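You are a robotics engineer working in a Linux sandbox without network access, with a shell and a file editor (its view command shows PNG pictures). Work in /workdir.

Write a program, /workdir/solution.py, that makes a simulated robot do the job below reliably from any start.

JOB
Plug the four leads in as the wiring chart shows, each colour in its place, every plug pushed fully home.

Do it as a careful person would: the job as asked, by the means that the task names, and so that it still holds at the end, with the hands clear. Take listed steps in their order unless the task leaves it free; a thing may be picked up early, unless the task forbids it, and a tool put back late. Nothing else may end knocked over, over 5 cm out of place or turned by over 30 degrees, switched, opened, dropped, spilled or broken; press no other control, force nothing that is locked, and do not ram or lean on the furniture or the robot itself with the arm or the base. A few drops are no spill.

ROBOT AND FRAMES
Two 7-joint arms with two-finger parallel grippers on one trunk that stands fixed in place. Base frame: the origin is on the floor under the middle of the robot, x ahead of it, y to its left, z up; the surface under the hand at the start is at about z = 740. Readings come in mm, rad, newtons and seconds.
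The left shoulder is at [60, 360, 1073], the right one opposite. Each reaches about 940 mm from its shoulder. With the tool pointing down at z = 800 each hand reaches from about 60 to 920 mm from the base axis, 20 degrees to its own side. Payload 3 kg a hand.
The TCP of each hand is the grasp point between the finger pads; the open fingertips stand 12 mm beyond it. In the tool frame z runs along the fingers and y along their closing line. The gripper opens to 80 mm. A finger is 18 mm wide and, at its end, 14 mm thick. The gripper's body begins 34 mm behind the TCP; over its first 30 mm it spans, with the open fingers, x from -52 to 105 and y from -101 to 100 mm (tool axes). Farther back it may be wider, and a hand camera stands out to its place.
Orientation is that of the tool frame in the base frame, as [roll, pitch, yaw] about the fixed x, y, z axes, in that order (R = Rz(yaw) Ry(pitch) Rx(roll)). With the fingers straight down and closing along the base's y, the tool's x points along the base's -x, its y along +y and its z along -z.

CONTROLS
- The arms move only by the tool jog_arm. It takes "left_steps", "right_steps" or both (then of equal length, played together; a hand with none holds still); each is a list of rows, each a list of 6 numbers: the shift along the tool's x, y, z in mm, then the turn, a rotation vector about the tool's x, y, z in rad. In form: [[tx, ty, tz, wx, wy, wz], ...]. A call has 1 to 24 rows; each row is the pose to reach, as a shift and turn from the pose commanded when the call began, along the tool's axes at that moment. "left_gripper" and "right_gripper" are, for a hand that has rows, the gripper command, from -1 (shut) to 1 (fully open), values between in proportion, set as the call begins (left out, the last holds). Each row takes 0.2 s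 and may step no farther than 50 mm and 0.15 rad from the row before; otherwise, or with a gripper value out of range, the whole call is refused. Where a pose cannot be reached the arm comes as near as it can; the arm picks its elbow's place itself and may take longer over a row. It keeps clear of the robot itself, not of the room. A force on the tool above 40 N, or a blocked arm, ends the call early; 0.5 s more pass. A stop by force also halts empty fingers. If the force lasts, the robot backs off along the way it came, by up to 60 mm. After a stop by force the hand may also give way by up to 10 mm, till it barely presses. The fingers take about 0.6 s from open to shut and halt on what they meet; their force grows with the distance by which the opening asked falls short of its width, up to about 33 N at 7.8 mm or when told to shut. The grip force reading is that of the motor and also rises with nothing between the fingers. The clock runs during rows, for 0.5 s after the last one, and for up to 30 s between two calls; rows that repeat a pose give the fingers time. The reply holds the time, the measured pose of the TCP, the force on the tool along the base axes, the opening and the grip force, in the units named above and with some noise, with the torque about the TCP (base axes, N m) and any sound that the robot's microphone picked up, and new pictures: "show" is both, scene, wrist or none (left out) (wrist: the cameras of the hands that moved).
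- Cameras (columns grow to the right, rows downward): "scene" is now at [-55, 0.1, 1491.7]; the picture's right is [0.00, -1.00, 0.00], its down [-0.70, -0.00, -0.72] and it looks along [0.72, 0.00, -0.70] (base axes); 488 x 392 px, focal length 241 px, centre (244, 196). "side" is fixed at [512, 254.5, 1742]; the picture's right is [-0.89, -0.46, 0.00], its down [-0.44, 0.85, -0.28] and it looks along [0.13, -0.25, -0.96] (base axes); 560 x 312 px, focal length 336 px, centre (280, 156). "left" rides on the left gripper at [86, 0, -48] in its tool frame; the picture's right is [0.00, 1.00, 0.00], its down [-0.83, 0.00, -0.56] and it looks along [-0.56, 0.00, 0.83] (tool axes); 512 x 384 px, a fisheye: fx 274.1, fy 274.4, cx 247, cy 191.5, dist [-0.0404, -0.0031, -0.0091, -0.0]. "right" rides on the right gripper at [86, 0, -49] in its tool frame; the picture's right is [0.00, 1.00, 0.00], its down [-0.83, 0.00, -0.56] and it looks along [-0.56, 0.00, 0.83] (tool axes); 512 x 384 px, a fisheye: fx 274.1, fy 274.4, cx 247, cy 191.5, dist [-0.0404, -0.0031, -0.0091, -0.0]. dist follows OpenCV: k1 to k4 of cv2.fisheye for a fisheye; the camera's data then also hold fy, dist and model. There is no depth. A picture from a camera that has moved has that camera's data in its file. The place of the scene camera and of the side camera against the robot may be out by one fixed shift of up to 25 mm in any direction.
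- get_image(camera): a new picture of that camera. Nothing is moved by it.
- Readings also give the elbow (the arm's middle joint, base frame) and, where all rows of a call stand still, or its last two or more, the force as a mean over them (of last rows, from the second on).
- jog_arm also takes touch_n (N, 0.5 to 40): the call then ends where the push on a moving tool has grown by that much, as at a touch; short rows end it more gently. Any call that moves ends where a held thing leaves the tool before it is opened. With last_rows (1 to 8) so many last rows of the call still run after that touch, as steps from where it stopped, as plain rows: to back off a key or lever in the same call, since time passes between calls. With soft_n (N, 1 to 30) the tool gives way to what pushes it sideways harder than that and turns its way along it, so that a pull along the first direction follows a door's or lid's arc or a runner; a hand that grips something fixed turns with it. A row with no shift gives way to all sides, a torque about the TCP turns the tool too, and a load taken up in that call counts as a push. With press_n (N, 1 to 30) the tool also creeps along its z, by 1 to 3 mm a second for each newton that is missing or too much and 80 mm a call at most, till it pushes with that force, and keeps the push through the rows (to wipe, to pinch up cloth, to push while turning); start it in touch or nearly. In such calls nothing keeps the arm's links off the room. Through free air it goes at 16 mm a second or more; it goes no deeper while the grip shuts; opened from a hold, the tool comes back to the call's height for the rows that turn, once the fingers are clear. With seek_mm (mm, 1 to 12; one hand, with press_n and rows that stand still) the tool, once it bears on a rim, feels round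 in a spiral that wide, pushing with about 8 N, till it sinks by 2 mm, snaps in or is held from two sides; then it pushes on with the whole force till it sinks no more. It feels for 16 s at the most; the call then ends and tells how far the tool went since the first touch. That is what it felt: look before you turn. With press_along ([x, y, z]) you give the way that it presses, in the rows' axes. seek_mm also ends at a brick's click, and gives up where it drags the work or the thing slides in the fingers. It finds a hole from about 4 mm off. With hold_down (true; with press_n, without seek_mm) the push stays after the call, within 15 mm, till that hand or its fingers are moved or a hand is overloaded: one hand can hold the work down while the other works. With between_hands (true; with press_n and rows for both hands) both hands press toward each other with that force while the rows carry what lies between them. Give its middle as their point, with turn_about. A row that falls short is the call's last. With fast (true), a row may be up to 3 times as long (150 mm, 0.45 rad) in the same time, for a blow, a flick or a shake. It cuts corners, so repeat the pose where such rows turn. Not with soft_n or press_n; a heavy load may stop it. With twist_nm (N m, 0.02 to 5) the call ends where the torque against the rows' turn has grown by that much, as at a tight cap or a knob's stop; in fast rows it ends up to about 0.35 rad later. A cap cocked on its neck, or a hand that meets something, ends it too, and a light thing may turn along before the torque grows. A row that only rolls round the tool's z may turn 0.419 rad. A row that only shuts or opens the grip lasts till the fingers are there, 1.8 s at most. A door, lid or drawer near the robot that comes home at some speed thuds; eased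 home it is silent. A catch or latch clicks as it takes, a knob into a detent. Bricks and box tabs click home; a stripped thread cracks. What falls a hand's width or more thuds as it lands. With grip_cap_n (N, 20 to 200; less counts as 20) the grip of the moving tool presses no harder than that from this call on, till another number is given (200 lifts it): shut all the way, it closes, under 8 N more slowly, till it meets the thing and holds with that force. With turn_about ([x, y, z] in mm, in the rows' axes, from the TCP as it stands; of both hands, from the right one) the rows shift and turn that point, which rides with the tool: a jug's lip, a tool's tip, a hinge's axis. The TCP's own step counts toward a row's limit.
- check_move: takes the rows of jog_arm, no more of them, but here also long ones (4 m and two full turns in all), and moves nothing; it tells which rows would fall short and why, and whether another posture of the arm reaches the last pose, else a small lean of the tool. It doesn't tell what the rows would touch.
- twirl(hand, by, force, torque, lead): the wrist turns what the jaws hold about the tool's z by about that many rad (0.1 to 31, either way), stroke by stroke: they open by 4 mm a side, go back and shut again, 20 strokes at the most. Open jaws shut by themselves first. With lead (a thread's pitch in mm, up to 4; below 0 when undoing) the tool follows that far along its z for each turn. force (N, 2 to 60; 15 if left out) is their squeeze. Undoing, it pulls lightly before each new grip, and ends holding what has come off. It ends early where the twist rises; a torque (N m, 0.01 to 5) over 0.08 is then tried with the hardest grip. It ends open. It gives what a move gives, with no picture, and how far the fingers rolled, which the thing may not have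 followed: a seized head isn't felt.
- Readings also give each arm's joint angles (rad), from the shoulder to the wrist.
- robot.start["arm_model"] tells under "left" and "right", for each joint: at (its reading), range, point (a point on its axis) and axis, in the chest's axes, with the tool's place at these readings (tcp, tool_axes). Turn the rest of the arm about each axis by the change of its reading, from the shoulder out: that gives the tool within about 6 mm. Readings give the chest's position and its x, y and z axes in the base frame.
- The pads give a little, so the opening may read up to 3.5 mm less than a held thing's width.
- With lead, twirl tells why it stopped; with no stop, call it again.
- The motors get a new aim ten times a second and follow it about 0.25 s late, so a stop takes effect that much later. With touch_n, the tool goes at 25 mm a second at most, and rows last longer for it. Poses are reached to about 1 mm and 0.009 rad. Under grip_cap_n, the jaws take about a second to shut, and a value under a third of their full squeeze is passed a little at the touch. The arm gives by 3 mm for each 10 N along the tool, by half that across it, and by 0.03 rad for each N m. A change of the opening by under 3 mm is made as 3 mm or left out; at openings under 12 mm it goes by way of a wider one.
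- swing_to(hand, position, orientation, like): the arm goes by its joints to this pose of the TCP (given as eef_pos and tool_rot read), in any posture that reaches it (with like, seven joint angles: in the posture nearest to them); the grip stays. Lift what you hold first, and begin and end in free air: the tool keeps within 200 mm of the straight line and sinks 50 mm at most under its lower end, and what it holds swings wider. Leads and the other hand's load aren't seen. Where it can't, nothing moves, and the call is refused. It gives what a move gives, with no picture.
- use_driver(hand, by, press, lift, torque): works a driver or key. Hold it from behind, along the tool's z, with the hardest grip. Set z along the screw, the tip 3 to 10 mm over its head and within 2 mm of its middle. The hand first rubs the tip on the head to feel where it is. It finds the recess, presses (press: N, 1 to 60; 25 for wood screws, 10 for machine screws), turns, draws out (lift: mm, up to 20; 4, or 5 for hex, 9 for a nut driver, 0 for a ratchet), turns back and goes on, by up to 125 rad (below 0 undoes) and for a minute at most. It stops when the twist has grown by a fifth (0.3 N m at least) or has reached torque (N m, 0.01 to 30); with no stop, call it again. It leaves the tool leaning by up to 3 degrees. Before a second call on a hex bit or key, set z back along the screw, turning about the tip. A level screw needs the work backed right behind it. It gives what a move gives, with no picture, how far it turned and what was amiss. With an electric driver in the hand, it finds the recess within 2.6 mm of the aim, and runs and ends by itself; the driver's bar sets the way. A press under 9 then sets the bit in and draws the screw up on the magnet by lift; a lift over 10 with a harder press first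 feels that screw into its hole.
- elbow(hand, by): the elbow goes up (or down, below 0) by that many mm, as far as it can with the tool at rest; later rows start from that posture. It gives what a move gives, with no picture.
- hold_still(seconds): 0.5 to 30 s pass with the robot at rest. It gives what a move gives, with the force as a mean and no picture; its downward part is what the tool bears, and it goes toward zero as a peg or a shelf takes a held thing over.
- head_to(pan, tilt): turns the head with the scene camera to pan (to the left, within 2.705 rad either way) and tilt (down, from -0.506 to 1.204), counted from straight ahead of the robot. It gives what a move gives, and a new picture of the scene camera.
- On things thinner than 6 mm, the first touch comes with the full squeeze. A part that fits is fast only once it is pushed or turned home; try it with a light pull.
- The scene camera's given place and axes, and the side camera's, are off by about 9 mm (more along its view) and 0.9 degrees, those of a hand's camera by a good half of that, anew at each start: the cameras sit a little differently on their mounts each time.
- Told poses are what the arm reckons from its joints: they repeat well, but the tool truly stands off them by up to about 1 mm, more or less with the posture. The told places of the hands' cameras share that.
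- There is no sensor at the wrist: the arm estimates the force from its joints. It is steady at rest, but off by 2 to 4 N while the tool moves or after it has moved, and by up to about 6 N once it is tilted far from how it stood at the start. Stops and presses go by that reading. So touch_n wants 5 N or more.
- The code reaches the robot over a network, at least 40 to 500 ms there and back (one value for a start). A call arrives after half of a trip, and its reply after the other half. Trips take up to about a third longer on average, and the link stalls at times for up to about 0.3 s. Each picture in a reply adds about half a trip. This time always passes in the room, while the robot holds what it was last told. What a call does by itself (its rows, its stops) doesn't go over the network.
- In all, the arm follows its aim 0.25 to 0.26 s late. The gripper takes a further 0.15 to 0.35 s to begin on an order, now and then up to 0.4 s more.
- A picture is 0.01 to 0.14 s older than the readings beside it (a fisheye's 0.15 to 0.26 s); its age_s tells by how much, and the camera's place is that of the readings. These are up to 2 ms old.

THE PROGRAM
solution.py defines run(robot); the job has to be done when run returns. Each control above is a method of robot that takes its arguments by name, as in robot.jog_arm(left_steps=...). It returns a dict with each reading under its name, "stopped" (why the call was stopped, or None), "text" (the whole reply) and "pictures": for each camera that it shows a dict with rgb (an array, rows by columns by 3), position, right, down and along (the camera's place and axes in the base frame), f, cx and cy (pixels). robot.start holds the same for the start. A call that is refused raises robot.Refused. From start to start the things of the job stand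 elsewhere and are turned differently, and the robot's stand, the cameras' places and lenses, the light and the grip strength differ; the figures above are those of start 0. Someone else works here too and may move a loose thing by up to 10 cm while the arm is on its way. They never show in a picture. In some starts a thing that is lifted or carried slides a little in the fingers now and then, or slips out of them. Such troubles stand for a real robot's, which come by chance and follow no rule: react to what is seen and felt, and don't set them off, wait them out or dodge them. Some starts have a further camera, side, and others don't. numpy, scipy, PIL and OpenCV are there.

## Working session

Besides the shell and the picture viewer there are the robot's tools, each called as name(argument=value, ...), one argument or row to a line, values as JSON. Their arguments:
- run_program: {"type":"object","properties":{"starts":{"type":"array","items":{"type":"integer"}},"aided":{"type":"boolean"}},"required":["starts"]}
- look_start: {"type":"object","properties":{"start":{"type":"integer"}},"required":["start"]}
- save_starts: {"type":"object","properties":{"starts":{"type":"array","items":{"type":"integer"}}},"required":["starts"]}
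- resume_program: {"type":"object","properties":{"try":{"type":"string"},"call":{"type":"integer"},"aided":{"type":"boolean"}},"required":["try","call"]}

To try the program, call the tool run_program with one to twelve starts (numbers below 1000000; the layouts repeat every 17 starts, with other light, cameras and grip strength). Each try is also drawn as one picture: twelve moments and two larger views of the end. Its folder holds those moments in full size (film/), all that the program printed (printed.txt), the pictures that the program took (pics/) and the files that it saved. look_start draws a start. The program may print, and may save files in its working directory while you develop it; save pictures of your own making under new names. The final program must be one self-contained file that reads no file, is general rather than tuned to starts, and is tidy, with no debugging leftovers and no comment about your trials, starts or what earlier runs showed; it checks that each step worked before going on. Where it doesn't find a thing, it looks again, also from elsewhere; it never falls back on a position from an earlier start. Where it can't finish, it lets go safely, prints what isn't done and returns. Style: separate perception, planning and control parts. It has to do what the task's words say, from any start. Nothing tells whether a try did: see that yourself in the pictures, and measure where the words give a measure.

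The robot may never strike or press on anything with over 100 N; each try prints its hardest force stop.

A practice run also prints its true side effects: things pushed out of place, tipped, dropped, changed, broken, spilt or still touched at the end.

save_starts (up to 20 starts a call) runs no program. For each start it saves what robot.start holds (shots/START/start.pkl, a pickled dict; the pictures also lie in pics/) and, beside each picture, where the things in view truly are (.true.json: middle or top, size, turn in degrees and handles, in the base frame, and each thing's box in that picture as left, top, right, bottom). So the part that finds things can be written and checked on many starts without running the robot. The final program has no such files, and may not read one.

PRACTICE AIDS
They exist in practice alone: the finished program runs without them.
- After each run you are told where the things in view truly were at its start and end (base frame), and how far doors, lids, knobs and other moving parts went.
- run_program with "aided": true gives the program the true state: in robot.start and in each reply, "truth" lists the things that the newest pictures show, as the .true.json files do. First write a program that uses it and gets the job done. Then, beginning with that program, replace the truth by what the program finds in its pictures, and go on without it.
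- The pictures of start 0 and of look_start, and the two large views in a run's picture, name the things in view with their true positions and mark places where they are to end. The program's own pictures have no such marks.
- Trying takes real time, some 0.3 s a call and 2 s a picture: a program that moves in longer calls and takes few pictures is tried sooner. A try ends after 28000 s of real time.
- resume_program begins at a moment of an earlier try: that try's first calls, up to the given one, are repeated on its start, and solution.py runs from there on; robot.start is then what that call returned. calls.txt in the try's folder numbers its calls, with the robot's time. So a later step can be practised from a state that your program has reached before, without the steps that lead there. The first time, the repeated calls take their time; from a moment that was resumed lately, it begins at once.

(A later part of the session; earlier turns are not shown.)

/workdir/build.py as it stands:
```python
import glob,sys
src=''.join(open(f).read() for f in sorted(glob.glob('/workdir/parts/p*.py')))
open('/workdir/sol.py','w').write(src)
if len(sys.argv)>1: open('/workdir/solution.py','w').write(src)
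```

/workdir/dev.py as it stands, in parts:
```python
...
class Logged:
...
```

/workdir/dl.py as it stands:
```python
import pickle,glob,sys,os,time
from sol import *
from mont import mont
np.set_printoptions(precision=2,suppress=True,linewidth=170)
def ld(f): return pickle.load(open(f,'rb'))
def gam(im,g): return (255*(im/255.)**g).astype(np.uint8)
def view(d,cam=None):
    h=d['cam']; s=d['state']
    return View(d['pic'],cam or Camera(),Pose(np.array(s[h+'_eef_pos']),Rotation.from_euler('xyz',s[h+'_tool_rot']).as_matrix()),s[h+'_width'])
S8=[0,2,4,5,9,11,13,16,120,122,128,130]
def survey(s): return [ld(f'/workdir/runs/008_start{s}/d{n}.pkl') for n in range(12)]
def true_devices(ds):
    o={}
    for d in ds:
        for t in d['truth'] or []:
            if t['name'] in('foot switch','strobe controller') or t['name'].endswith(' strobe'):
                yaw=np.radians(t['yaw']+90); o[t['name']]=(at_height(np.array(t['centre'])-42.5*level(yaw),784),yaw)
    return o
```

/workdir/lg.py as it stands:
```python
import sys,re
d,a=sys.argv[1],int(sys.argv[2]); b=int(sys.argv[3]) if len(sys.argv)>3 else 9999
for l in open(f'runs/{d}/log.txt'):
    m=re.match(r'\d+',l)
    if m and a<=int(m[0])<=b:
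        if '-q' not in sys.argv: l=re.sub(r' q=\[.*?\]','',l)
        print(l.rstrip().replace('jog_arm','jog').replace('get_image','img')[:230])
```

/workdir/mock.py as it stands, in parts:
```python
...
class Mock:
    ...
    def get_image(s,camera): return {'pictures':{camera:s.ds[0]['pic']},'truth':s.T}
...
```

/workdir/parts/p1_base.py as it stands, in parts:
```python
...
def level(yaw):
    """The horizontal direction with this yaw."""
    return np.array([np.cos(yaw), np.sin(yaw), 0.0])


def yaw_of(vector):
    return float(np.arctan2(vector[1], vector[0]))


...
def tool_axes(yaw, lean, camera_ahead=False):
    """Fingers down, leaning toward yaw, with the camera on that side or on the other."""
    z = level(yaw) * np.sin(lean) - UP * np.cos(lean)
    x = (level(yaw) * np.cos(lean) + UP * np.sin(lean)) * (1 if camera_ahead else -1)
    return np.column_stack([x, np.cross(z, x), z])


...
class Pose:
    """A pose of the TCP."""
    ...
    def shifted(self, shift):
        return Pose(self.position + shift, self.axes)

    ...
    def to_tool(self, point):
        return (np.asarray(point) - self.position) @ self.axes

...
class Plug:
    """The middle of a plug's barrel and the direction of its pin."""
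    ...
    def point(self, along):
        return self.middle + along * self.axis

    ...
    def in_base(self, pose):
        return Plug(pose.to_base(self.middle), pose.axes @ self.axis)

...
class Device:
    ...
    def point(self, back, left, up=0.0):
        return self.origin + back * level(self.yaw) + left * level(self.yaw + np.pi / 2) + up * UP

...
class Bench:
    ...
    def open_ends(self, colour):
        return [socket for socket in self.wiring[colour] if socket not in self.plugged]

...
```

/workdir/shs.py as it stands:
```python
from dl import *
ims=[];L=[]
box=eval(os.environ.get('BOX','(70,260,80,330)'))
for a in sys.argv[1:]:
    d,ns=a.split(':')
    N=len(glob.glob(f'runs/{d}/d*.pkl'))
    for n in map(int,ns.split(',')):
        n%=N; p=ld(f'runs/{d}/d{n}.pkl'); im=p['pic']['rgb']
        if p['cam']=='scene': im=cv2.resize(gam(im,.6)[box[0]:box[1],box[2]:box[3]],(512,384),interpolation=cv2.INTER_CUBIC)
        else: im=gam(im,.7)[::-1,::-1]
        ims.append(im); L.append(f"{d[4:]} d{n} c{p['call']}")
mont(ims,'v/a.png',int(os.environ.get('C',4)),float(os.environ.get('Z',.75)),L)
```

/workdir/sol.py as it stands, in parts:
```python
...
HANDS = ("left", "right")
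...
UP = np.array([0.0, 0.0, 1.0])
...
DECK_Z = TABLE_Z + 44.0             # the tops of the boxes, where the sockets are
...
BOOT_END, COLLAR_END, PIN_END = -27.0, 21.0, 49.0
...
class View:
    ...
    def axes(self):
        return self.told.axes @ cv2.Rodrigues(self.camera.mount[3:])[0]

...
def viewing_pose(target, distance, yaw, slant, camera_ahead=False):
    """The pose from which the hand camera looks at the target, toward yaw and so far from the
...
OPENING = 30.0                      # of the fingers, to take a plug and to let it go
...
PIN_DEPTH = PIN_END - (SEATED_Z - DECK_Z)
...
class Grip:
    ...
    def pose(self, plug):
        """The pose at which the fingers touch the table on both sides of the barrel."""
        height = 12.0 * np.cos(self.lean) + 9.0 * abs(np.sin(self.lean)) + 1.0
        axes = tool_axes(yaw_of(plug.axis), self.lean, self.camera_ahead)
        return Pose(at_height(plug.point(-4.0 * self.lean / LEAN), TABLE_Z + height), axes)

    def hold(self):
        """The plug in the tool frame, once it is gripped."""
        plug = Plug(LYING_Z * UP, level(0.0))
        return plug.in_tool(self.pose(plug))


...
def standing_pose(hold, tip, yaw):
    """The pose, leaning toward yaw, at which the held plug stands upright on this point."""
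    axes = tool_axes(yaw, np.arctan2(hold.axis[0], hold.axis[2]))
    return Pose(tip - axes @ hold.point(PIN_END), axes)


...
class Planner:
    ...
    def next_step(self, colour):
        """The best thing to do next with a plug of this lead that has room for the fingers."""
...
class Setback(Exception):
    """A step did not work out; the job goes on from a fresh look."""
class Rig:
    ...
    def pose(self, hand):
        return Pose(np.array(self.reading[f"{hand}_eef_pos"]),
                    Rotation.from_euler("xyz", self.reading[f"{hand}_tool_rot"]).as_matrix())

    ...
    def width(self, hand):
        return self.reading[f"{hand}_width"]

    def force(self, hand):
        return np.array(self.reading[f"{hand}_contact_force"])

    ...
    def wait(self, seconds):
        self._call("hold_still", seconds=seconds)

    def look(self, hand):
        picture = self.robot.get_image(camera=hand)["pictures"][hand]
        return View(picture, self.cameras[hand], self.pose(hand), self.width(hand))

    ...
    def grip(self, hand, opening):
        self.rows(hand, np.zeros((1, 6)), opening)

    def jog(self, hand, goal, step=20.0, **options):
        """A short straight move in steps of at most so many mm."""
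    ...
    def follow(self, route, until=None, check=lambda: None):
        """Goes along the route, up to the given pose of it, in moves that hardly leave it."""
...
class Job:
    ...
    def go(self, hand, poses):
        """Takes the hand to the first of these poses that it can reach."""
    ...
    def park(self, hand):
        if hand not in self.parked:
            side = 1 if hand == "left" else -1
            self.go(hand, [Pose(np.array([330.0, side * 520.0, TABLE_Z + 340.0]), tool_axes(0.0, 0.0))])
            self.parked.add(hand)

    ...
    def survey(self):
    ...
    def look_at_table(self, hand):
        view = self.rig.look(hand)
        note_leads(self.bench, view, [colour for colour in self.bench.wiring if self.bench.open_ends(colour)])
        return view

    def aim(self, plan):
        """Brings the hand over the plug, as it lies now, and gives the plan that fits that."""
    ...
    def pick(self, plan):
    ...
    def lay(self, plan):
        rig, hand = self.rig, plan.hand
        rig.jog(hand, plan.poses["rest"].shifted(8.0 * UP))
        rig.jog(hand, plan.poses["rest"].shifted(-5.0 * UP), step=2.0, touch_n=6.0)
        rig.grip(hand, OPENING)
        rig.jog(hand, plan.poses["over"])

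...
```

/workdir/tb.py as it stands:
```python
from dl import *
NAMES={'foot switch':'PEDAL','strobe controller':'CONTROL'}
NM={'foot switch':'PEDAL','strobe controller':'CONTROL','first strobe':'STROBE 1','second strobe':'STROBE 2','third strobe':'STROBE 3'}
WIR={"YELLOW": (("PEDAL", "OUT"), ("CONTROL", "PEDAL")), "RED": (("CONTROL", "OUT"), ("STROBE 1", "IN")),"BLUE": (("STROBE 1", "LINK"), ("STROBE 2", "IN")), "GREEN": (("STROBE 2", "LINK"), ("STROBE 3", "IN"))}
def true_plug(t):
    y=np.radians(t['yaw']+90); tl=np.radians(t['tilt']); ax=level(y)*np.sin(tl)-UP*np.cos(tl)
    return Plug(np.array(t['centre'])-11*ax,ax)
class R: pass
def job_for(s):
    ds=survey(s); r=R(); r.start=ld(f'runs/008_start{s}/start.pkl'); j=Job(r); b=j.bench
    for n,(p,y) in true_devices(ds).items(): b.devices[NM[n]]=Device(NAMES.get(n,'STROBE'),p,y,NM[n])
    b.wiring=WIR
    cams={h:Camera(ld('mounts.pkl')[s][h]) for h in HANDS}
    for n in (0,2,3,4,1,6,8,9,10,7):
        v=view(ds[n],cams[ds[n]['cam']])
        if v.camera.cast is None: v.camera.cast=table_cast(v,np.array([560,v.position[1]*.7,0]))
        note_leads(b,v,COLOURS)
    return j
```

```bash
cd /workdir && python3 build.py && cat > solution.py <<'E'
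import sys,traceback
sys.path.insert(0,'/workdir')
from ex import *
class Dev(Job):
    def __init__(s,robot):
        s.L=Logged(robot); super().__init__(s.L)
    def plugs(s,c):
        return [t for t in s.L.truth if t['name']==c.lower()+' plug']
    def true_hold(s,plan):
        rig,h=s.rig,plan.hand; here=rig.aims[h]
        rig.jog(h,Pose(here.position,tool_axes(yaw_of(here.axes[:,2]),np.radians(62)))); rig.look(h)
        t=min(s.plugs(plan.colour),key=lambda t:np.linalg.norm(t['centre']-here.position))
        th=np.radians(62-t['tilt']); ax=np.array([np.sin(th),0,np.cos(th)]); c=rig.pose(h).to_tool(t['centre']); 
        rig.jog(h,here); m=c-11*ax
        print('   hold',s.L.npic-1,m.round(1),'theta',62-t['tilt'],'w',rig.width(h)); m[1]=0
        if np.linalg.norm(m)>25: raise Setback('dropped')
        return Plug(m,ax)
    def insert(s,plan,hold):
        rig,hand=s.rig,plan.hand
        place,yaw=s.bench.place(plan.socket),yaw_of(plan.poses['seat'].axes[:,2])
        rig.jog(hand,standing_pose(hold,place+25*UP,yaw)); rig.look(hand)
        rig.jog(hand,standing_pose(hold,place+6*UP,yaw)); rig.look(hand)
        tip=lambda:hold.in_base(rig.pose(hand)).point(PIN_END)[2]-DECK_Z
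        rig.jog(hand,standing_pose(hold,place-12*UP,yaw),step=2.0,touch_n=12.0); print('   first',tip().round(1),rig.force(hand))
        if tip()>-6:
            rig.look(hand)
            r=rig.rows(hand,np.zeros((1,6)),press_n=12.0,seek_mm=7.0,press_along=hold.axis.tolist()); print('   seek',tip().round(1),r['stopped'])
            rig.aims[hand]=rig.pose(hand)
        for k in range(3):
            r=rig.jog(hand,rig.aims[hand].shifted(-(tip()+PIN_DEPTH+9)*UP),step=2.0,touch_n=28.0)
            print('   push',tip().round(1),rig.force(hand),'snap' in r['text'])
            if 'snap' in r['text']: break
            rig.look(hand)
            rows=np.zeros((24,6)); rows[:,4]=0.12*np.sin(np.arange(1,25)/24*2*np.pi)
            r=rig.rows(hand,rows,press_n=27.0,press_along=hold.axis.tolist(),turn_about=hold.point(PIN_END+tip()/2).tolist()); rig.aims[hand]=rig.pose(hand)
            print('   wiggle',tip().round(1),rig.force(hand),'snap' in r['text'],r['stopped'])
            if 'snap' in r['text']: break
        rig.look(hand); rig.grip(hand,OPENING); here=rig.pose(hand); rig.aims[hand]=here
        rig.jog(hand,here.shifted(-70*here.axes[:,2])); rig.look(hand)
        print('   end',[(t['centre'],t['tilt']) for t in s.plugs(plan.colour)])
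        s.bench.plugged.add(plan.socket)
    def step(s,colour):
        rig=s.rig; t0=time.time()
        plan=s.planner.next_step(colour)
        if plan is None: raise Setback(f"no {colour} plug can be taken")
        print(s.L.n,colour,plan.socket,plan.hand,'cost %.1f'%plan.route.cost,'yaw %.2f'%yaw_of(list(plan.poses.values())[-1].axes[:,2]),plan.grip if not plan.socket else '','t %.1f'%(time.time()-t0))
        s.hand=plan.hand; plan=s.aim(plan); s.pick(plan)
        s.bench.loose[colour],s.bench.cords[colour]=[],np.zeros((0,3))
        for name in ("lifted","raised","carried","landed","ready","over"):
            if name in plan.poses:
                rig.follow(plan.route,plan.poses[name])
                if name=="carried": rig.wait(1.5)
                if name in("lifted","ready"): rig.look(plan.hand)
        if plan.socket: s.insert(plan,s.true_hold(plan))
        else: s.lay(plan)
        if s.bench.open_ends(colour):
            target=plan.spot+40.0*level(0.0) if plan.socket else plan.poses["rest"].position-50.0*level(0.0)
            s.go(plan.hand,[viewing_pose(target,330.0,0.0,0.2)]); s.look_at_table(plan.hand)
            ref=s.bench.place(plan.socket) if plan.socket else np.zeros(3)
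            print("   other",s.L.npic-1,[((p.middle-ref)[:2].round(),round(np.degrees(yaw_of(p.axis)))) for p in s.bench.loose[colour]],'true',[((true_plug(t).middle-ref).round(),t['yaw']+90,t['tilt']) for t in s.plugs(colour) if t['centre'][2]<780])
def run(robot):
    j=Dev(robot); j.survey()
    for c in ('GREEN','BLUE','YELLOW','RED'):
        for k in range(4):
            if not j.bench.open_ends(c): break
            try: j.step(c)
            except Setback as e:
                print('SETBACK',j.L.n,e)
                if 'can be taken' in str(e): break
                try:
                    j.rig.grip(j.hand,OPENING); j.rig.aims[j.hand]=j.rig.pose(j.hand); j.rig.jog(j.hand,j.rig.pose(j.hand).shifted(80*UP)); j.look_at_table(j.hand)
                except Setback as e: print(e)
    for h in HANDS: j.park(h)
    j.L.get_image(camera='scene')
E
```

```text
(no output)
```

run_program(
  starts=[0,5,9],
  aided=true,
)

```text
start 0: the program crashed; ended at 54 s after 30 calls; force stops 0; side effects: none; picture: runs/013_start0/film.png
truly, at the start (base frame, mm): yellow lead middle [558.0, 45.0, 743.0]; yellow plug middle [658.0, 97.0, 747.0], turned -94.0 degrees; yellow plug middle [649.0, -23.0, 747.0], turned -94.0 degrees; red lead middle [585.0, -362.0, 743.0]; red plug middle [672.0, -290.0, 747.0], turned -82.0 degrees; red plug middle [688.0, -409.0, 747.0], turned -82.0 degrees; blue lead middle [593.0, 311.0, 743.0]; blue plug middle [706.0, 320.0, 747.0], turned -117.0 degrees; blue plug middle [651.0, 214.0, 747.0], turned -117.0 degrees; green lead middle [552.0, -101.0, 743.0]; green plug middle [662.0, -76.0, 747.0], turned -109.0 degrees; green plug middle [623.0, -189.0, 747.0], turned -109.0 degrees; second strobe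 middle [859.0, -212.0, 799.0], turned -86.0 degrees; first strobe middle [841.0, -26.0, 799.0], turned -101.0 degrees; strobe controller middle [864.0, 167.0, 762.0], turned -98.0 degrees; third strobe middle [861.0, -399.0, 799.0], turned -98.0 degrees
truly, at the end (base frame, mm): yellow lead middle [558.0, 45.0, 743.0]; yellow plug middle [658.0, 97.0, 747.0], turned -94.0 degrees; yellow plug middle [649.0, -23.0, 747.0], turned -94.0 degrees; red lead middle [585.0, -362.0, 743.0]; red plug middle [672.0, -290.0, 747.0], turned -82.0 degrees; red plug middle [688.0, -409.0, 747.0], turned -82.0 degrees; blue lead middle [593.0, 311.0, 743.0]; blue plug middle [706.0, 320.0, 747.0], turned -117.0 degrees; blue plug middle [651.0, 214.0, 747.0], turned -117.0 degrees; green lead middle [552.0, -101.0, 743.0]; green plug middle [662.0, -76.0, 747.0], turned -109.0 degrees; green plug middle [623.0, -189.0, 747.0], turned -109.0 degrees; first strobe middle [841.0, -26.0, 799.0], turned -101.0 degrees; strobe controller middle [864.0, 167.0, 762.0], turned -98.0 degrees
5 [] {'YELLOW': 2, 'RED': 2, 'BLUE': 2, 'GREEN': 1}
Traceback (most recent call last):
  File "solution.py", line 66, in run
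    try: j.step(c)
         ~~~~~~^^^
  File "solution.py", line 43, in step
    rig=s.rig; t0=time.time()
                  ^^^^
NameError: name 'time' is not defined. Did you forget to import 'time'?

start 5: the program crashed; ended at 53 s after 30 calls; force stops 0; side effects: none; picture: runs/013_start5/film.png
truly, at the start (base frame, mm): yellow lead middle [445.0, 171.0, 743.0]; yellow plug middle [531.0, 245.0, 747.0], turned -81.0 degrees; yellow plug middle [549.0, 126.0, 747.0], turned -81.0 degrees; red lead middle [526.0, -301.0, 743.0]; red plug middle [623.0, -243.0, 747.0], turned -91.0 degrees; red plug middle [620.0, -363.0, 747.0], turned -91.0 degrees; blue lead middle [479.0, 380.0, 743.0]; blue plug middle [575.0, 439.0, 747.0], turned -91.0 degrees; blue plug middle [574.0, 319.0, 747.0], turned -91.0 degrees; green lead middle [508.0, -14.0, 743.0]; green plug middle [621.0, -28.0, 747.0], turned -129.0 degrees; green plug middle [545.0, -121.0, 747.0], turned -129.0 degrees; second strobe middle [778.0, -96.0, 799.0], turned -91.0 degrees; third strobe middle [752.0, -283.0, 799.0], turned -91.0 degrees; first strobe middle [751.0, 72.0, 799.0], turned -89.0 degrees; strobe controller middle [744.0, 272.0, 762.0], turned -85.0 degrees
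truly, at the end (base frame, mm): yellow lead middle [445.0, 171.0, 743.0]; yellow plug middle [531.0, 245.0, 747.0], turned -81.0 degrees; yellow plug middle [549.0, 126.0, 747.0], turned -81.0 degrees; red lead middle [526.0, -301.0, 743.0]; red plug middle [623.0, -243.0, 747.0], turned -91.0 degrees; red plug middle [620.0, -363.0, 747.0], turned -91.0 degrees; blue lead middle [479.0, 380.0, 743.0]; blue plug middle [575.0, 439.0, 747.0], turned -91.0 degrees; blue plug middle [574.0, 319.0, 747.0], turned -91.0 degrees; green lead middle [508.0, -14.0, 743.0]; green plug middle [621.0, -28.0, 747.0], turned -129.0 degrees; green plug middle [545.0, -121.0, 747.0], turned -129.0 degrees; first strobe middle [751.0, 72.0, 799.0], turned -89.0 degrees; second strobe middle [778.0, -96.0, 799.0], turned -91.0 degrees; strobe controller middle [744.0, 272.0, 762.0], turned -85.0 degrees; wiring chart middle [941.0, 68.0, 882.0], turned -89.0 degrees
5 [] {'YELLOW': 2, 'RED': 2, 'BLUE': 2, 'GREEN': 2}
Traceback (most recent call last):
  File "solution.py", line 66, in run
    try: j.step(c)
         ~~~~~~^^^
  File "solution.py", line 43, in step
    rig=s.rig; t0=time.time()
                  ^^^^
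NameError: name 'time' is not defined. Did you forget to import 'time'?

start 9: the program crashed; ended at 61 s after 30 calls; force stops 0; side effects: none; picture: runs/013_start9/film.png
truly, at the start (base frame, mm): yellow lead middle [513.0, 220.0, 743.0]; yellow plug middle [621.0, 254.0, 747.0], turned -105.0 degrees; yellow plug middle [591.0, 137.0, 747.0], turned -105.0 degrees; red lead middle [501.0, -242.0, 743.0]; red plug middle [574.0, -156.0, 747.0], turned -73.0 degrees; red plug middle [610.0, -270.0, 747.0], turned -73.0 degrees; blue lead middle [549.0, 495.0, 743.0]; blue plug middle [662.0, 502.0, 747.0], turned -119.0 degrees; blue plug middle [605.0, 397.0, 747.0], turned -119.0 degrees; green lead middle [440.0, 2.0, 743.0]; green plug middle [537.0, 61.0, 747.0], turned -91.0 degrees; green plug middle [535.0, -59.0, 747.0], turned -91.0 degrees; strobe controller middle [756.0, 319.0, 762.0], turned -86.0 degrees; first strobe middle [745.0, 123.0, 799.0], turned -92.0 degrees; foot switch middle [796.0, 462.0, 768.0], turned -93.0 degrees; second strobe middle [780.0, -54.0, 799.0], turned -88.0 degrees
truly, at the end (base frame, mm): yellow lead middle [513.0, 220.0, 743.0]; yellow plug middle [621.0, 254.0, 747.0], turned -105.0 degrees; yellow plug middle [591.0, 137.0, 747.0], turned -105.0 degrees; red lead middle [501.0, -242.0, 743.0]; red plug middle [574.0, -156.0, 747.0], turned -73.0 degrees; red plug middle [610.0, -270.0, 747.0], turned -73.0 degrees; blue lead middle [549.0, 495.0, 743.0]; blue plug middle [662.0, 502.0, 747.0], turned -119.0 degrees; blue plug middle [605.0, 397.0, 747.0], turned -119.0 degrees; green lead middle [440.0, 2.0, 743.0]; green plug middle [537.0, 61.0, 747.0], turned -91.0 degrees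; green plug middle [535.0, -59.0, 747.0], turned -91.0 degrees; first strobe middle [745.0, 123.0, 799.0], turned -92.0 degrees; second strobe middle [780.0, -54.0, 799.0], turned -88.0 degrees; wiring chart middle [943.0, 110.0, 882.0], turned -90.0 degrees; strobe controller middle [756.0, 319.0, 762.0], turned -86.0 degrees
5 [] {'YELLOW': 2, 'RED': 2, 'BLUE': 2, 'GREEN': 2}
Traceback (most recent call last):
  File "solution.py", line 66, in run
    try: j.step(c)
         ~~~~~~^^^
  File "solution.py", line 43, in step
    rig=s.rig; t0=time.time()
                  ^^^^
NameError: name 'time' is not defined. Did you forget to import 'time'?
```

```bash
cd /workdir && sed -i 's/^import sys,traceback/import sys,time/' solution.py && cp solution.py dev13.py && python3 -m pyflakes --version
```

```text
python3.13: No module named pyflakes
```

run_program(
  starts=[0,5,9],
  aided=true,
)

```text
start 0: the program crashed; ended at 273 s after 202 calls; force stops 0; side effects: none; picture: runs/014_start0/film.png
truly, at the start (base frame, mm): yellow lead middle [558.0, 45.0, 743.0]; yellow plug middle [658.0, 97.0, 747.0], turned -94.0 degrees; yellow plug middle [649.0, -23.0, 747.0], turned -94.0 degrees; red lead middle [585.0, -362.0, 743.0]; red plug middle [672.0, -290.0, 747.0], turned -82.0 degrees; red plug middle [688.0, -409.0, 747.0], turned -82.0 degrees; blue lead middle [593.0, 311.0, 743.0]; blue plug middle [706.0, 320.0, 747.0], turned -117.0 degrees; blue plug middle [651.0, 214.0, 747.0], turned -117.0 degrees; green lead middle [552.0, -101.0, 743.0]; green plug middle [662.0, -76.0, 747.0], turned -109.0 degrees; green plug middle [623.0, -189.0, 747.0], turned -109.0 degrees; second strobe middle [859.0, -212.0, 799.0],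 turned -86.0 degrees; first strobe middle [841.0, -26.0, 799.0], turned -101.0 degrees; strobe controller middle [864.0, 167.0, 762.0], turned -98.0 degrees; third strobe middle [861.0, -399.0, 799.0], turned -98.0 degrees
truly, at the end (base frame, mm): yellow lead middle [873.0, 272.0, 804.0]; yellow plug middle [769.0, 290.0, 747.0], turned 71.0 degrees; yellow plug middle [869.0, 324.0, 792.0], turned 76.0 degrees; red lead middle [800.0, 183.0, 801.0]; red plug middle [748.0, 95.0, 747.0], turned -20.0 degrees; red plug middle [817.0, 134.0, 792.0], turned 116.0 degrees; blue lead middle [593.0, 311.0, 743.0]; blue plug middle [707.0, 323.0, 747.0], turned -114.0 degrees; blue plug middle [651.0, 213.0, 747.0], turned -118.0 degrees; green lead middle [834.0, -277.0, 794.0]; green plug middle [716.0, -276.0, 748.0], turned 76.0 degrees; green plug middle [820.0, -255.0, 792.0], turned 112.0 degrees; strobe controller middle [864.0, 167.0, 762.0], turned -98.0 degrees; first strobe middle [841.0, -26.0, 799.0], turned -101.0 degrees; foot switch middle [911.0, 332.0, 768.0], turned -79.0 degrees; wiring chart middle [1034.0, -21.0, 882.0], turned -90.0 degrees
 lies otherwise than was thought
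40 GREEN ('STROBE 2', 'LINK') right cost 0.9 yaw 0.30  t 0.3
   hold 17 [-1.6 -0.1  9.4] theta 49 w 12.8
   first -10.6 [0.5 3.2 4.2]
   push -27.3 [-3.5  1.4 27.5] False
   wiggle -32.0 [-2.6  1.2 26.8] True None
SETBACK 78 the right hand fell short of its goal
SETBACK 81 no GREEN plug can be taken
81 BLUE ('STROBE 1', 'LINK') left cost 1.7 yaw -0.30  t 0.4
SETBACK 89 the BLUE plug is not where it was
92 BLUE ('STROBE 1', 'LINK') left cost 1.7 yaw -0.30  t 0.5
SETBACK 96 the BLUE plug is not where it was
99 BLUE ('STROBE 1', 'LINK') left cost 1.7 yaw -0.30  t 0.3
SETBACK 103 the BLUE plug is not where it was
106 BLUE ('STROBE 1', 'LINK') left cost 1.7 yaw -0.30  t 0.4
SETBACK 110 the BLUE plug is not where it was
113 YELLOW ('PEDAL', 'OUT') left cost 0.8 yaw -0.30  t 0.3
   hold 36 [-2.1  1.7  6.7] theta 46 w 13.0
   first -0.8 [ 0.9  1.6 -1.3]
   seek -19.0 stopped in row 1 (left hand): it sank and bears again, or is held from two sides; the commanded pose is now the measured one
   push -24.8 [-2.6 -0.3 -3.2] False
   wiggle -33.4 [-6.3 -0.6 26.8] True None
SETBACK 153 the left hand fell short of its goal
SETBACK 156 no YELLOW plug can be taken
156 RED ('CONTROL', 'OUT') right cost 1.6 yaw 0.30  t 0.4
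   hold 48 [-1.9 -0.6  9.2] theta 56 w 13.2
   first -1.8 [-0.5  0.5  1. ]
   seek -19.5 stopped in row 1 (right hand): it sank and bears again, or is held from two sides; the commanded pose is now the measured one
   push -30.5 [-5.7 -5.1 16. ] True
SETBACK 199 the right hand fell short of its goal
SETBACK 202 no RED plug can be taken
Traceback (most recent call last):
  File "solution.py", line 73, in run
    for h in HANDS: j.park(h)
                    ~~~~~~^^^
  File "/workdir/sol.py", line 1124, in park
    self.go(hand, [Pose(np.array([330.0, side * 520.0, TABLE_Z + 340.0]), tool_axes(0.0, 0.0))])
    ~~~~~~~^^^^^^^^^^^^^^^^^^^^^^^^^^^^^^^^^^^^^^^^^^^^^^^^^^^^^^^^^^^^^^^^^^^^^^^^^^^^^^^^^^^^^
  File "/workdir/sol.py", line 1118, in go
    return self.rig.travel(routes[0], self.blocks())
           ~~~~~~~~~~~~~~~^^^^^^^^^^^^^^^^^^^^^^^^^^
  File "/workdir/sol.py", line 1087, in travel
    raise Setback(f"there is no free way for the {route.hand} arm")
sol.Setback: there is no free way for the right arm

start 5: the program ran to its end; ended at 225 s after 168 calls; force stops 0; side effects: none; picture: runs/014_start5/film.png
truly, at the start (base frame, mm): yellow lead middle [445.0, 171.0, 743.0]; yellow plug middle [531.0, 245.0, 747.0], turned -81.0 degrees; yellow plug middle [549.0, 126.0, 747.0], turned -81.0 degrees; red lead middle [526.0, -301.0, 743.0]; red plug middle [623.0, -243.0, 747.0], turned -91.0 degrees; red plug middle [620.0, -363.0, 747.0], turned -91.0 degrees; blue lead middle [479.0, 380.0, 743.0]; blue plug middle [575.0, 439.0, 747.0], turned -91.0 degrees; blue plug middle [574.0, 319.0, 747.0], turned -91.0 degrees; green lead middle [508.0, -14.0, 743.0]; green plug middle [621.0, -28.0, 747.0], turned -129.0 degrees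; green plug middle [545.0, -121.0, 747.0], turned -129.0 degrees; second strobe middle [778.0, -96.0, 799.0], turned -91.0 degrees; third strobe middle [752.0, -283.0, 799.0], turned -91.0 degrees; first strobe middle [751.0, 72.0, 799.0], turned -89.0 degrees; strobe controller middle [744.0, 272.0, 762.0], turned -85.0 degrees
truly, at the end (base frame, mm): yellow lead middle [751.0, 374.0, 804.0]; yellow plug middle [643.0, 376.0, 747.0], turned 79.0 degrees; yellow plug middle [737.0, 421.0, 792.0], turned 69.0 degrees; red lead middle [682.0, 294.0, 814.0]; red plug middle [705.0, 229.0, 792.0], turned 112.0 degrees; red plug middle [574.0, 265.0, 748.0], turned 118.0 degrees; blue lead middle [479.0, 380.0, 743.0]; blue plug middle [575.0, 439.0, 747.0], turned -91.0 degrees; blue plug middle [574.0, 319.0, 747.0], turned -91.0 degrees; green lead middle [718.0, -69.0, 813.0]; green plug middle [734.0, -135.0, 792.0], turned 110.0 degrees; green plug middle [610.0, -93.0, 748.0], turned 115.0 degrees
5 [] {'YELLOW': 2, 'RED': 2, 'BLUE': 2, 'GREEN': 2}
30 GREEN ('STROBE 2', 'LINK') right cost 0.7 yaw 0.30  t 0.2
   hold 15 [-2.1  0.5  8.8] theta 46 w 13.0
   first -10.7 [0.  2.3 4.5]
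   push -30.2 [-0.2 -0.8 25.7] True
SETBACK 70 the right hand fell short of its goal
SETBACK 73 no GREEN plug can be taken
73 BLUE ('STROBE 1', 'LINK') left cost 2.4 yaw -0.45  t 0.7
SETBACK 80 the BLUE plug is not where it was
SETBACK 83 no BLUE plug can be taken
83 YELLOW ('PEDAL', 'OUT') left cost 1.7 yaw -0.30  t 0.4
   hold 27 [-1.7  0.6  8.8] theta 46 w 13.0
   first -10.8 [-0.4  0.1  0.8]
   push -30.4 [-0.6  0.7 20.1] True
SETBACK 120 the left hand fell short of its goal
SETBACK 123 no YELLOW plug can be taken
123 RED ('CONTROL', 'OUT') right cost 0.9 yaw 0.30  t 0.3
   hold 37 [-2.1 -0.1  8.7] theta 48 w 13.3
   first -10.4 [-1.4  1.8  4.7]
   push -29.9 [-4.8 -2.8 19.5] True
SETBACK 162 the right hand fell short of its goal
SETBACK 165 no RED plug can be taken

start 9: the program ran to its end; ended at 326 s after 211 calls; force stops 0; side effects: none; picture: runs/014_start9/film.png
truly, at the start (base frame, mm): yellow lead middle [513.0, 220.0, 743.0]; yellow plug middle [621.0, 254.0, 747.0], turned -105.0 degrees; yellow plug middle [591.0, 137.0, 747.0], turned -105.0 degrees; red lead middle [501.0, -242.0, 743.0]; red plug middle [574.0, -156.0, 747.0], turned -73.0 degrees; red plug middle [610.0, -270.0, 747.0], turned -73.0 degrees; blue lead middle [549.0, 495.0, 743.0]; blue plug middle [662.0, 502.0, 747.0], turned -119.0 degrees; blue plug middle [605.0, 397.0, 747.0], turned -119.0 degrees; green lead middle [440.0, 2.0, 743.0]; green plug middle [537.0, 61.0, 747.0], turned -91.0 degrees; green plug middle [535.0, -59.0, 747.0], turned -91.0 degrees; strobe controller middle [756.0, 319.0, 762.0], turned -86.0 degrees; first strobe middle [745.0, 123.0, 799.0], turned -92.0 degrees; foot switch middle [796.0, 462.0, 768.0],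 turned -93.0 degrees; second strobe middle [780.0, -54.0, 799.0], turned -88.0 degrees
truly, at the end (base frame, mm): yellow lead middle [763.0, 432.0, 791.0]; yellow plug middle [753.0, 464.0, 792.0], turned 76.0 degrees; yellow plug middle [658.0, 481.0, 747.0], turned -124.0 degrees; red lead middle [380.0, 153.0, 773.0]; red plug middle [379.0, 244.0, 747.0], turned -141.0 degrees; red plug middle [440.0, 165.0, 747.0], turned -50.0 degrees; blue lead middle [452.0, -43.0, 743.0]; blue plug middle [586.0, 1.0, 747.0], turned -94.0 degrees; blue plug middle [449.0, -188.0, 747.0], turned -161.0 degrees; green lead middle [729.0, -63.0, 806.0]; green plug middle [625.0, -126.0, 748.0], turned -48.0 degrees; green plug middle [739.0, -96.0, 792.0], turned 103.0 degrees
5 [] {'YELLOW': 2, 'RED': 2, 'BLUE': 2, 'GREEN': 2}
30 GREEN ('STROBE 2', 'LINK') right cost 0.8 yaw 0.30  t 0.3
   hold 15 [-1.  -0.8  9.3] theta 50 w 13.3
   first -10.6 [-1.  -0.8  0.1]
   push -29.9 [-1.4 -3.2 20.6] True
SETBACK 68 the right hand fell short of its goal
SETBACK 71 no GREEN plug can be taken
71 BLUE None left cost 1.1 yaw 0.00 Grip(lean=0.3, camera_ahead=True) t 5.2
   other 24 [(array([ 445., -179.]), -75)] true [(array([575.,   2., 747.]), -4.0, 90), (array([ 445., -177.,  747.]), -73.0, 90)]
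106 BLUE ('STROBE 1', 'LINK') right cost 0.7 yaw 0.30  t 0.3
SETBACK 113 the BLUE plug is not where it was
116 BLUE ('STROBE 1', 'LINK') right cost 0.7 yaw 0.30  t 0.2
SETBACK 120 the BLUE plug is not where it was
123 BLUE ('STROBE 1', 'LINK') right cost 0.7 yaw 0.30  t 0.3
SETBACK 127 the BLUE plug is not where it was
130 YELLOW ('PEDAL', 'OUT') left cost 1.6 yaw -0.30  t 0.3
   hold 36 [-1.4  0.2  8.7] theta 49 w 12.9
   first -1.1 [-1.3 -0.6 -0.1]
   seek -19.5 stopped in row 1 (left hand): it sank and bears again, or is held from two sides; the commanded pose is now the measured one
   push -30.7 [-5.9 -1.2 15.3] True
   end [([753.0, 464.0, 792.0], 1), ([658.0, 481.0, 747.0], 90)]
   other 42 [] true [(array([-104.,   25.,  -37.]), -34.0, 90)]
SETBACK 176 no YELLOW plug can be taken
176 RED ('CONTROL', 'OUT') left cost 2.0 yaw -0.30  t 0.5
SETBACK 181 the plug lies otherwise than was thought
184 RED ('CONTROL', 'OUT') left cost 1.3 yaw -0.30  t 0.4
SETBACK 206 swing_to was refused: it found no way there; nothing moved
SETBACK 209 no RED plug can be taken
```

```bash
cd /workdir && python3 lg.py 014_start5 54 72; echo; python3 lg.py 014_start0 62 80; echo;  python3 lg.py 014_start0 138 153; echo; python3 lg.py 014_start9 195 208 -q
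```

```text
54 swing_to r t=89.2 p=[401.9, -60.7, 1005.0] F=[-0.9, 1.3, 2.1] w=13.0 dq=0.04
55 swing_to r t=90.7 p=[501.9, -96.5, 951.7] F=[-1.5, 1.8, 1.2] w=13.0 dq=0.01
56 swing_to r t=91.8 p=[568.0, -120.0, 915.4] F=[-1.2, 1.3, 1.6] w=13.0 dq=0.01
57 swing_to r t=93.0 p=[667.9, -156.0, 861.6] F=[-1.1, 1.4, 1.6] w=13.0 dq=0.01
58 img right d14
59 jog r t=94.3 p=[668.9, -156.0, 861.9] F=[-0.5, 2.1, 1.1] w=13.0
60 img right d15
61 jog r t=95.6 p=[668.9, -156.2, 862.0] F=[-1.5, 1.7, 1.7] w=13.0
62 jog r t=96.9 p=[726.3, -137.5, 862.7] F=[-2.2, 0.5, 1.5] w=13.0
63 img right d16
64 jog r t=97.8 p=[726.3, -136.9, 843.2] F=[-0.3, 0.8, 2.2] w=13.0
65 img right d17
66 jog r t=100.2 p=[727.0, -137.3, 827.0] F=[0.0, 2.3, 4.5] w=13.0  {'touch_n': 12.0}
67 jog r t=103.7 p=[726.9, -137.4, 807.4] F=[-0.2, -0.8, 25.7] w=13.0  {'touch_n': 28.0} ['heard: snap']
68 img right d18
69 jog r t=105.8 p=[726.8, -137.3, 807.4] F=[0.3, 1.5, 3.1] w=30.1  {'right_gripper': -0.25}
70 jog r t=107.2 p=[678.4, -153.5, 845.8] F=[0.2, 0.9, 0.8] w=30.1
71 jog r t=107.9 p=[678.3, -152.8, 845.8] F=[-0.1, 1.6, 1.0] w=30.1  {'right_gripper': -0.25}
72 jog r t=109.2 p=[678.3, -152.5, 926.3] F=[-1.3, 1.0, 0.3] w=30.1

62 swing_to r t=98.5 p=[720.9, -263.7, 880.0] F=[-0.6, 1.0, 1.5] w=13.0 dq=0.05
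63 swing_to r t=99.5 p=[754.0, -275.9, 862.1] F=[-0.1, 1.1, 2.9] w=13.0 dq=0.05
64 img right d16
65 jog r t=100.8 p=[754.0, -276.3, 861.8] F=[-1.6, 0.7, 1.2] w=12.8
66 img right d17
67 jog r t=102.2 p=[753.7, -276.2, 861.7] F=[-0.2, 0.9, 1.8] w=12.8
68 jog r t=103.6 p=[811.5, -257.3, 863.2] F=[-0.8, 0.1, 1.3] w=13.0
69 img right d18
70 jog r t=104.5 p=[811.7, -257.6, 843.8] F=[-1.6, 0.2, 1.3] w=12.8
71 img right d19
72 jog r t=107.0 p=[811.6, -257.0, 827.4] F=[0.5, 3.2, 4.2] w=12.8  {'touch_n': 12.0}
73 jog r t=110.5 p=[811.8, -257.0, 810.6] F=[-3.5, 1.4, 27.5] w=13.0  {'touch_n': 28.0}
74 img right d20
75 jog r t=116.0 p=[812.3, -256.4, 805.8] F=[-2.6, 1.2, 26.8] w=13.2  {'press_n': 27.0} ['heard: snap']
76 img right d21
77 jog r t=118.3 p=[812.2, -256.4, 805.9] F=[-0.1, 0.8, 0.8] w=30.4  {'right_gripper': -0.25}
78 jog r t=119.7 p=[761.2, -273.8, 837.9] F=[-0.1, -0.8, 1.2] w=30.4
79 jog r t=120.4 p=[761.3, -273.5, 837.6] F=[-0.2, -0.6, 1.1] w=30.4  {'right_gripper': -0.25}
80 jog r t=121.8 p=[761.8, -274.2, 918.6] F=[1.4, -0.2, 1.7] w=30.4

138 jog l t=188.1 p=[807.0, 343.3, 862.8] F=[-1.2, 0.3, 0.7] w=13.0
139 img left d36
140 jog l t=189.5 p=[807.5, 343.1, 862.3] F=[0.2, -0.8, -2.4] w=13.0
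141 jog l t=190.9 p=[866.7, 324.6, 860.4] F=[-0.2, -0.1, -2.3] w=13.0
142 img left d37
143 jog l t=191.8 p=[867.0, 325.1, 842.4] F=[-1.1, -0.1, -2.5] w=13.0
144 img left d38
145 jog l t=194.3 p=[866.8, 324.9, 835.3] F=[0.9, 1.6, -1.3] w=13.0  {'touch_n': 12.0} ["stopped in row 9 (left hand): the force on the tool changed by as much as was asked; the commanded pose now lies on the row's line, as far al
146 img left d39
147 jog l t=201.4 p=[862.3, 324.8, 817.0] F=[0.2, 2.3, -2.2] w=13.0  {'press_n': 12.0, 'seek_mm': 7.0} ['the left tool went since the first touch: [-4.5, -0.5, -18.5]', 'stopped in row 1 (left hand): it sank and bears again, or is
148 jog l t=203.9 p=[862.8, 324.8, 811.2] F=[-2.6, -0.3, -3.2] w=13.0  {'touch_n': 28.0} ["stopped in row 10 (left hand): the force on the tool changed by as much as was asked; the commanded pose now lies on the row's line, as far
149 img left d40
150 jog l t=209.3 p=[863.3, 324.6, 802.4] F=[-6.3, -0.6, 26.8] w=13.2  {'press_n': 27.0} ['heard: snap']
151 img left d41
152 jog l t=211.7 p=[863.4, 324.6, 802.6] F=[0.6, 1.1, -1.5] w=30.0  {'left_gripper': -0.25}
153 jog l t=213.0 p=[812.1, 339.4, 830.0] F=[-0.9, 0.8, -0.2] w=30.0

195 jog l t=305.3 p=[560.7, -163.6, 795.4] F=[-1.0, -0.4, 0.2] w=13.3 q=[ 0.27  1.13  0.89  1.57 -1.85  1.26 -1.01]
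196 swing_to l t=306.5 p=[559.5, -164.5, 860.4] F=[-0.8, -1.1, -0.9] w=13.3 q=[ 0.25  0.99  0.91  1.62 -1.74  1.26 -1.06] dq=0.05
197 img left d48
198 swing_to l t=308.2 p=[537.8, -168.6, 1023.6] F=[-1.6, -0.9, -0.7] w=13.3 q=[ 0.15  0.75  1.1   1.66 -1.52  1.36 -1.24] dq=0.06
199 swing_to l t=309.4 p=[526.8, -170.7, 1105.6] F=[-1.7, -0.3, -0.4] w=13.3 q=[ 0.09  0.72  1.26  1.61 -1.48  1.48 -1.33] dq=0.02
200 swing_to l t=311.4 p=[490.4, -55.0, 1102.0] F=[-0.1, -0.9, -1.3] w=13.3 q=[-0.62  0.58  1.68  2.04 -1.11  1.17 -0.9 ] dq=0.03
201 swing_to l t=313.1 p=[466.4, 22.1, 1100.2] F=[-0.3, -0.8, -1.7] w=13.3 q=[-1.04  0.8   1.96  2.29 -1.07  1.06 -0.65] dq=0.00
202 swing_to l t=314.5 p=[442.8, 99.9, 1082.2] F=[-0.9, 0.0, -1.1] w=13.3 q=[-1.37  1.06  2.01  2.56 -1.07  0.91 -0.43] dq=0.01
203 swing_to l t=316.2 p=[418.4, 177.2, 1064.0] F=[-0.3, -1.1, -1.5] w=13.3 q=[-1.72  1.31  1.94  2.79 -1.06  0.78 -0.31] dq=0.01
204 swing_to l t=317.4 p=[406.9, 214.8, 1055.1] F=[-0.6, -0.2, -0.7] w=13.3 q=[-1.9   1.42  1.87  2.89 -1.04  0.74 -0.3 ] dq=0.01
205 hold_still 319.6
206 swing_to REFUSED it found no way there; nothing moved
207 jog l t=321.0 p=[407.1, 214.9, 1055.0] F=[-0.5, -0.1, -0.4] w=30.1 q=[-1.9   1.42  1.87  2.89 -1.04  0.74 -0.3 ]  {'left_gripper': -0.25} ['heard: thud']
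208 jog l t=322.5 p=[407.1, 215.4, 1135.0] F=[0.9, 0.4, -1.3] w=30.1 q=[-1.84  1.48  2.11  2.78 -0.85  0.9  -0.26]
```

```bash
cd /workdir && grep -h "get_image\| image" runs/014_start0/log.txt | awk '{printf "%s:%s ", $1,$4}'; echo; grep -h "get_image" runs/014_start5/log.txt | awk '{printf "%s:%s ", $1,$4}'; echo; grep -h "get_image" runs/014_start9/log.txt | awk '{printf "%s:%s ", $1,$4}'
```

```text
4:d0 6:d1 9:d2 12:d3 14:d4 19:d5 21:d6 25:d7 28:d8 30:d9 36:d10 40:d11 43:d12 48:d13 50:d14 53:d15 64:d16 66:d17 69:d18 71:d19 74:d20 76:d21 81:d22 88:d23 92:d24 95:d25 99:d26 102:d27 106:d28 109:d29 113:d30 116:d31 121:d32 123:d33 126:d34 137:d35 139:d36 142:d37 144:d38 146:d39 149:d40 151:d41 156:d42 162:d43 167:d44 169:d45 172:d46 185:d47 187:d48 190:d49 192:d50 194:d51 197:d52 202:d53 
4:d0 6:d1 9:d2 12:d3 14:d4 19:d5 21:d6 25:d7 28:d8 30:d9 36:d10 41:d11 43:d12 46:d13 58:d14 60:d15 63:d16 65:d17 68:d18 73:d19 79:d20 83:d21 87:d22 92:d23 94:d24 97:d25 108:d26 110:d27 113:d28 115:d29 118:d30 123:d31 129:d32 134:d33 136:d34 139:d35 150:d36 152:d37 155:d38 157:d39 160:d40 165:d41 168:d42 
4:d0 6:d1 9:d2 12:d3 14:d4 19:d5 21:d6 25:d7 28:d8 30:d9 36:d10 41:d11 43:d12 46:d13 56:d14 58:d15 61:d16 63:d17 66:d18 71:d19 78:d20 83:d21 85:d22 88:d23 106:d24 112:d25 116:d26 119:d27 123:d28 126:d29 130:d30 136:d31 141:d32 143:d33 146:d34 158:d35 160:d36 163:d37 165:d38 167:d39 170:d40 173:d41 176:d42 180:d43 184:d44 187:d45 192:d46 194:d47 197:d48 209:d49 211:d50 
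```

```bash
cd /workdir && Z=0.9 C=3 python3 shs.py 014_start0:23,8 014_start5:20,19 014_start9:25,42
```

```text
(no output)
```

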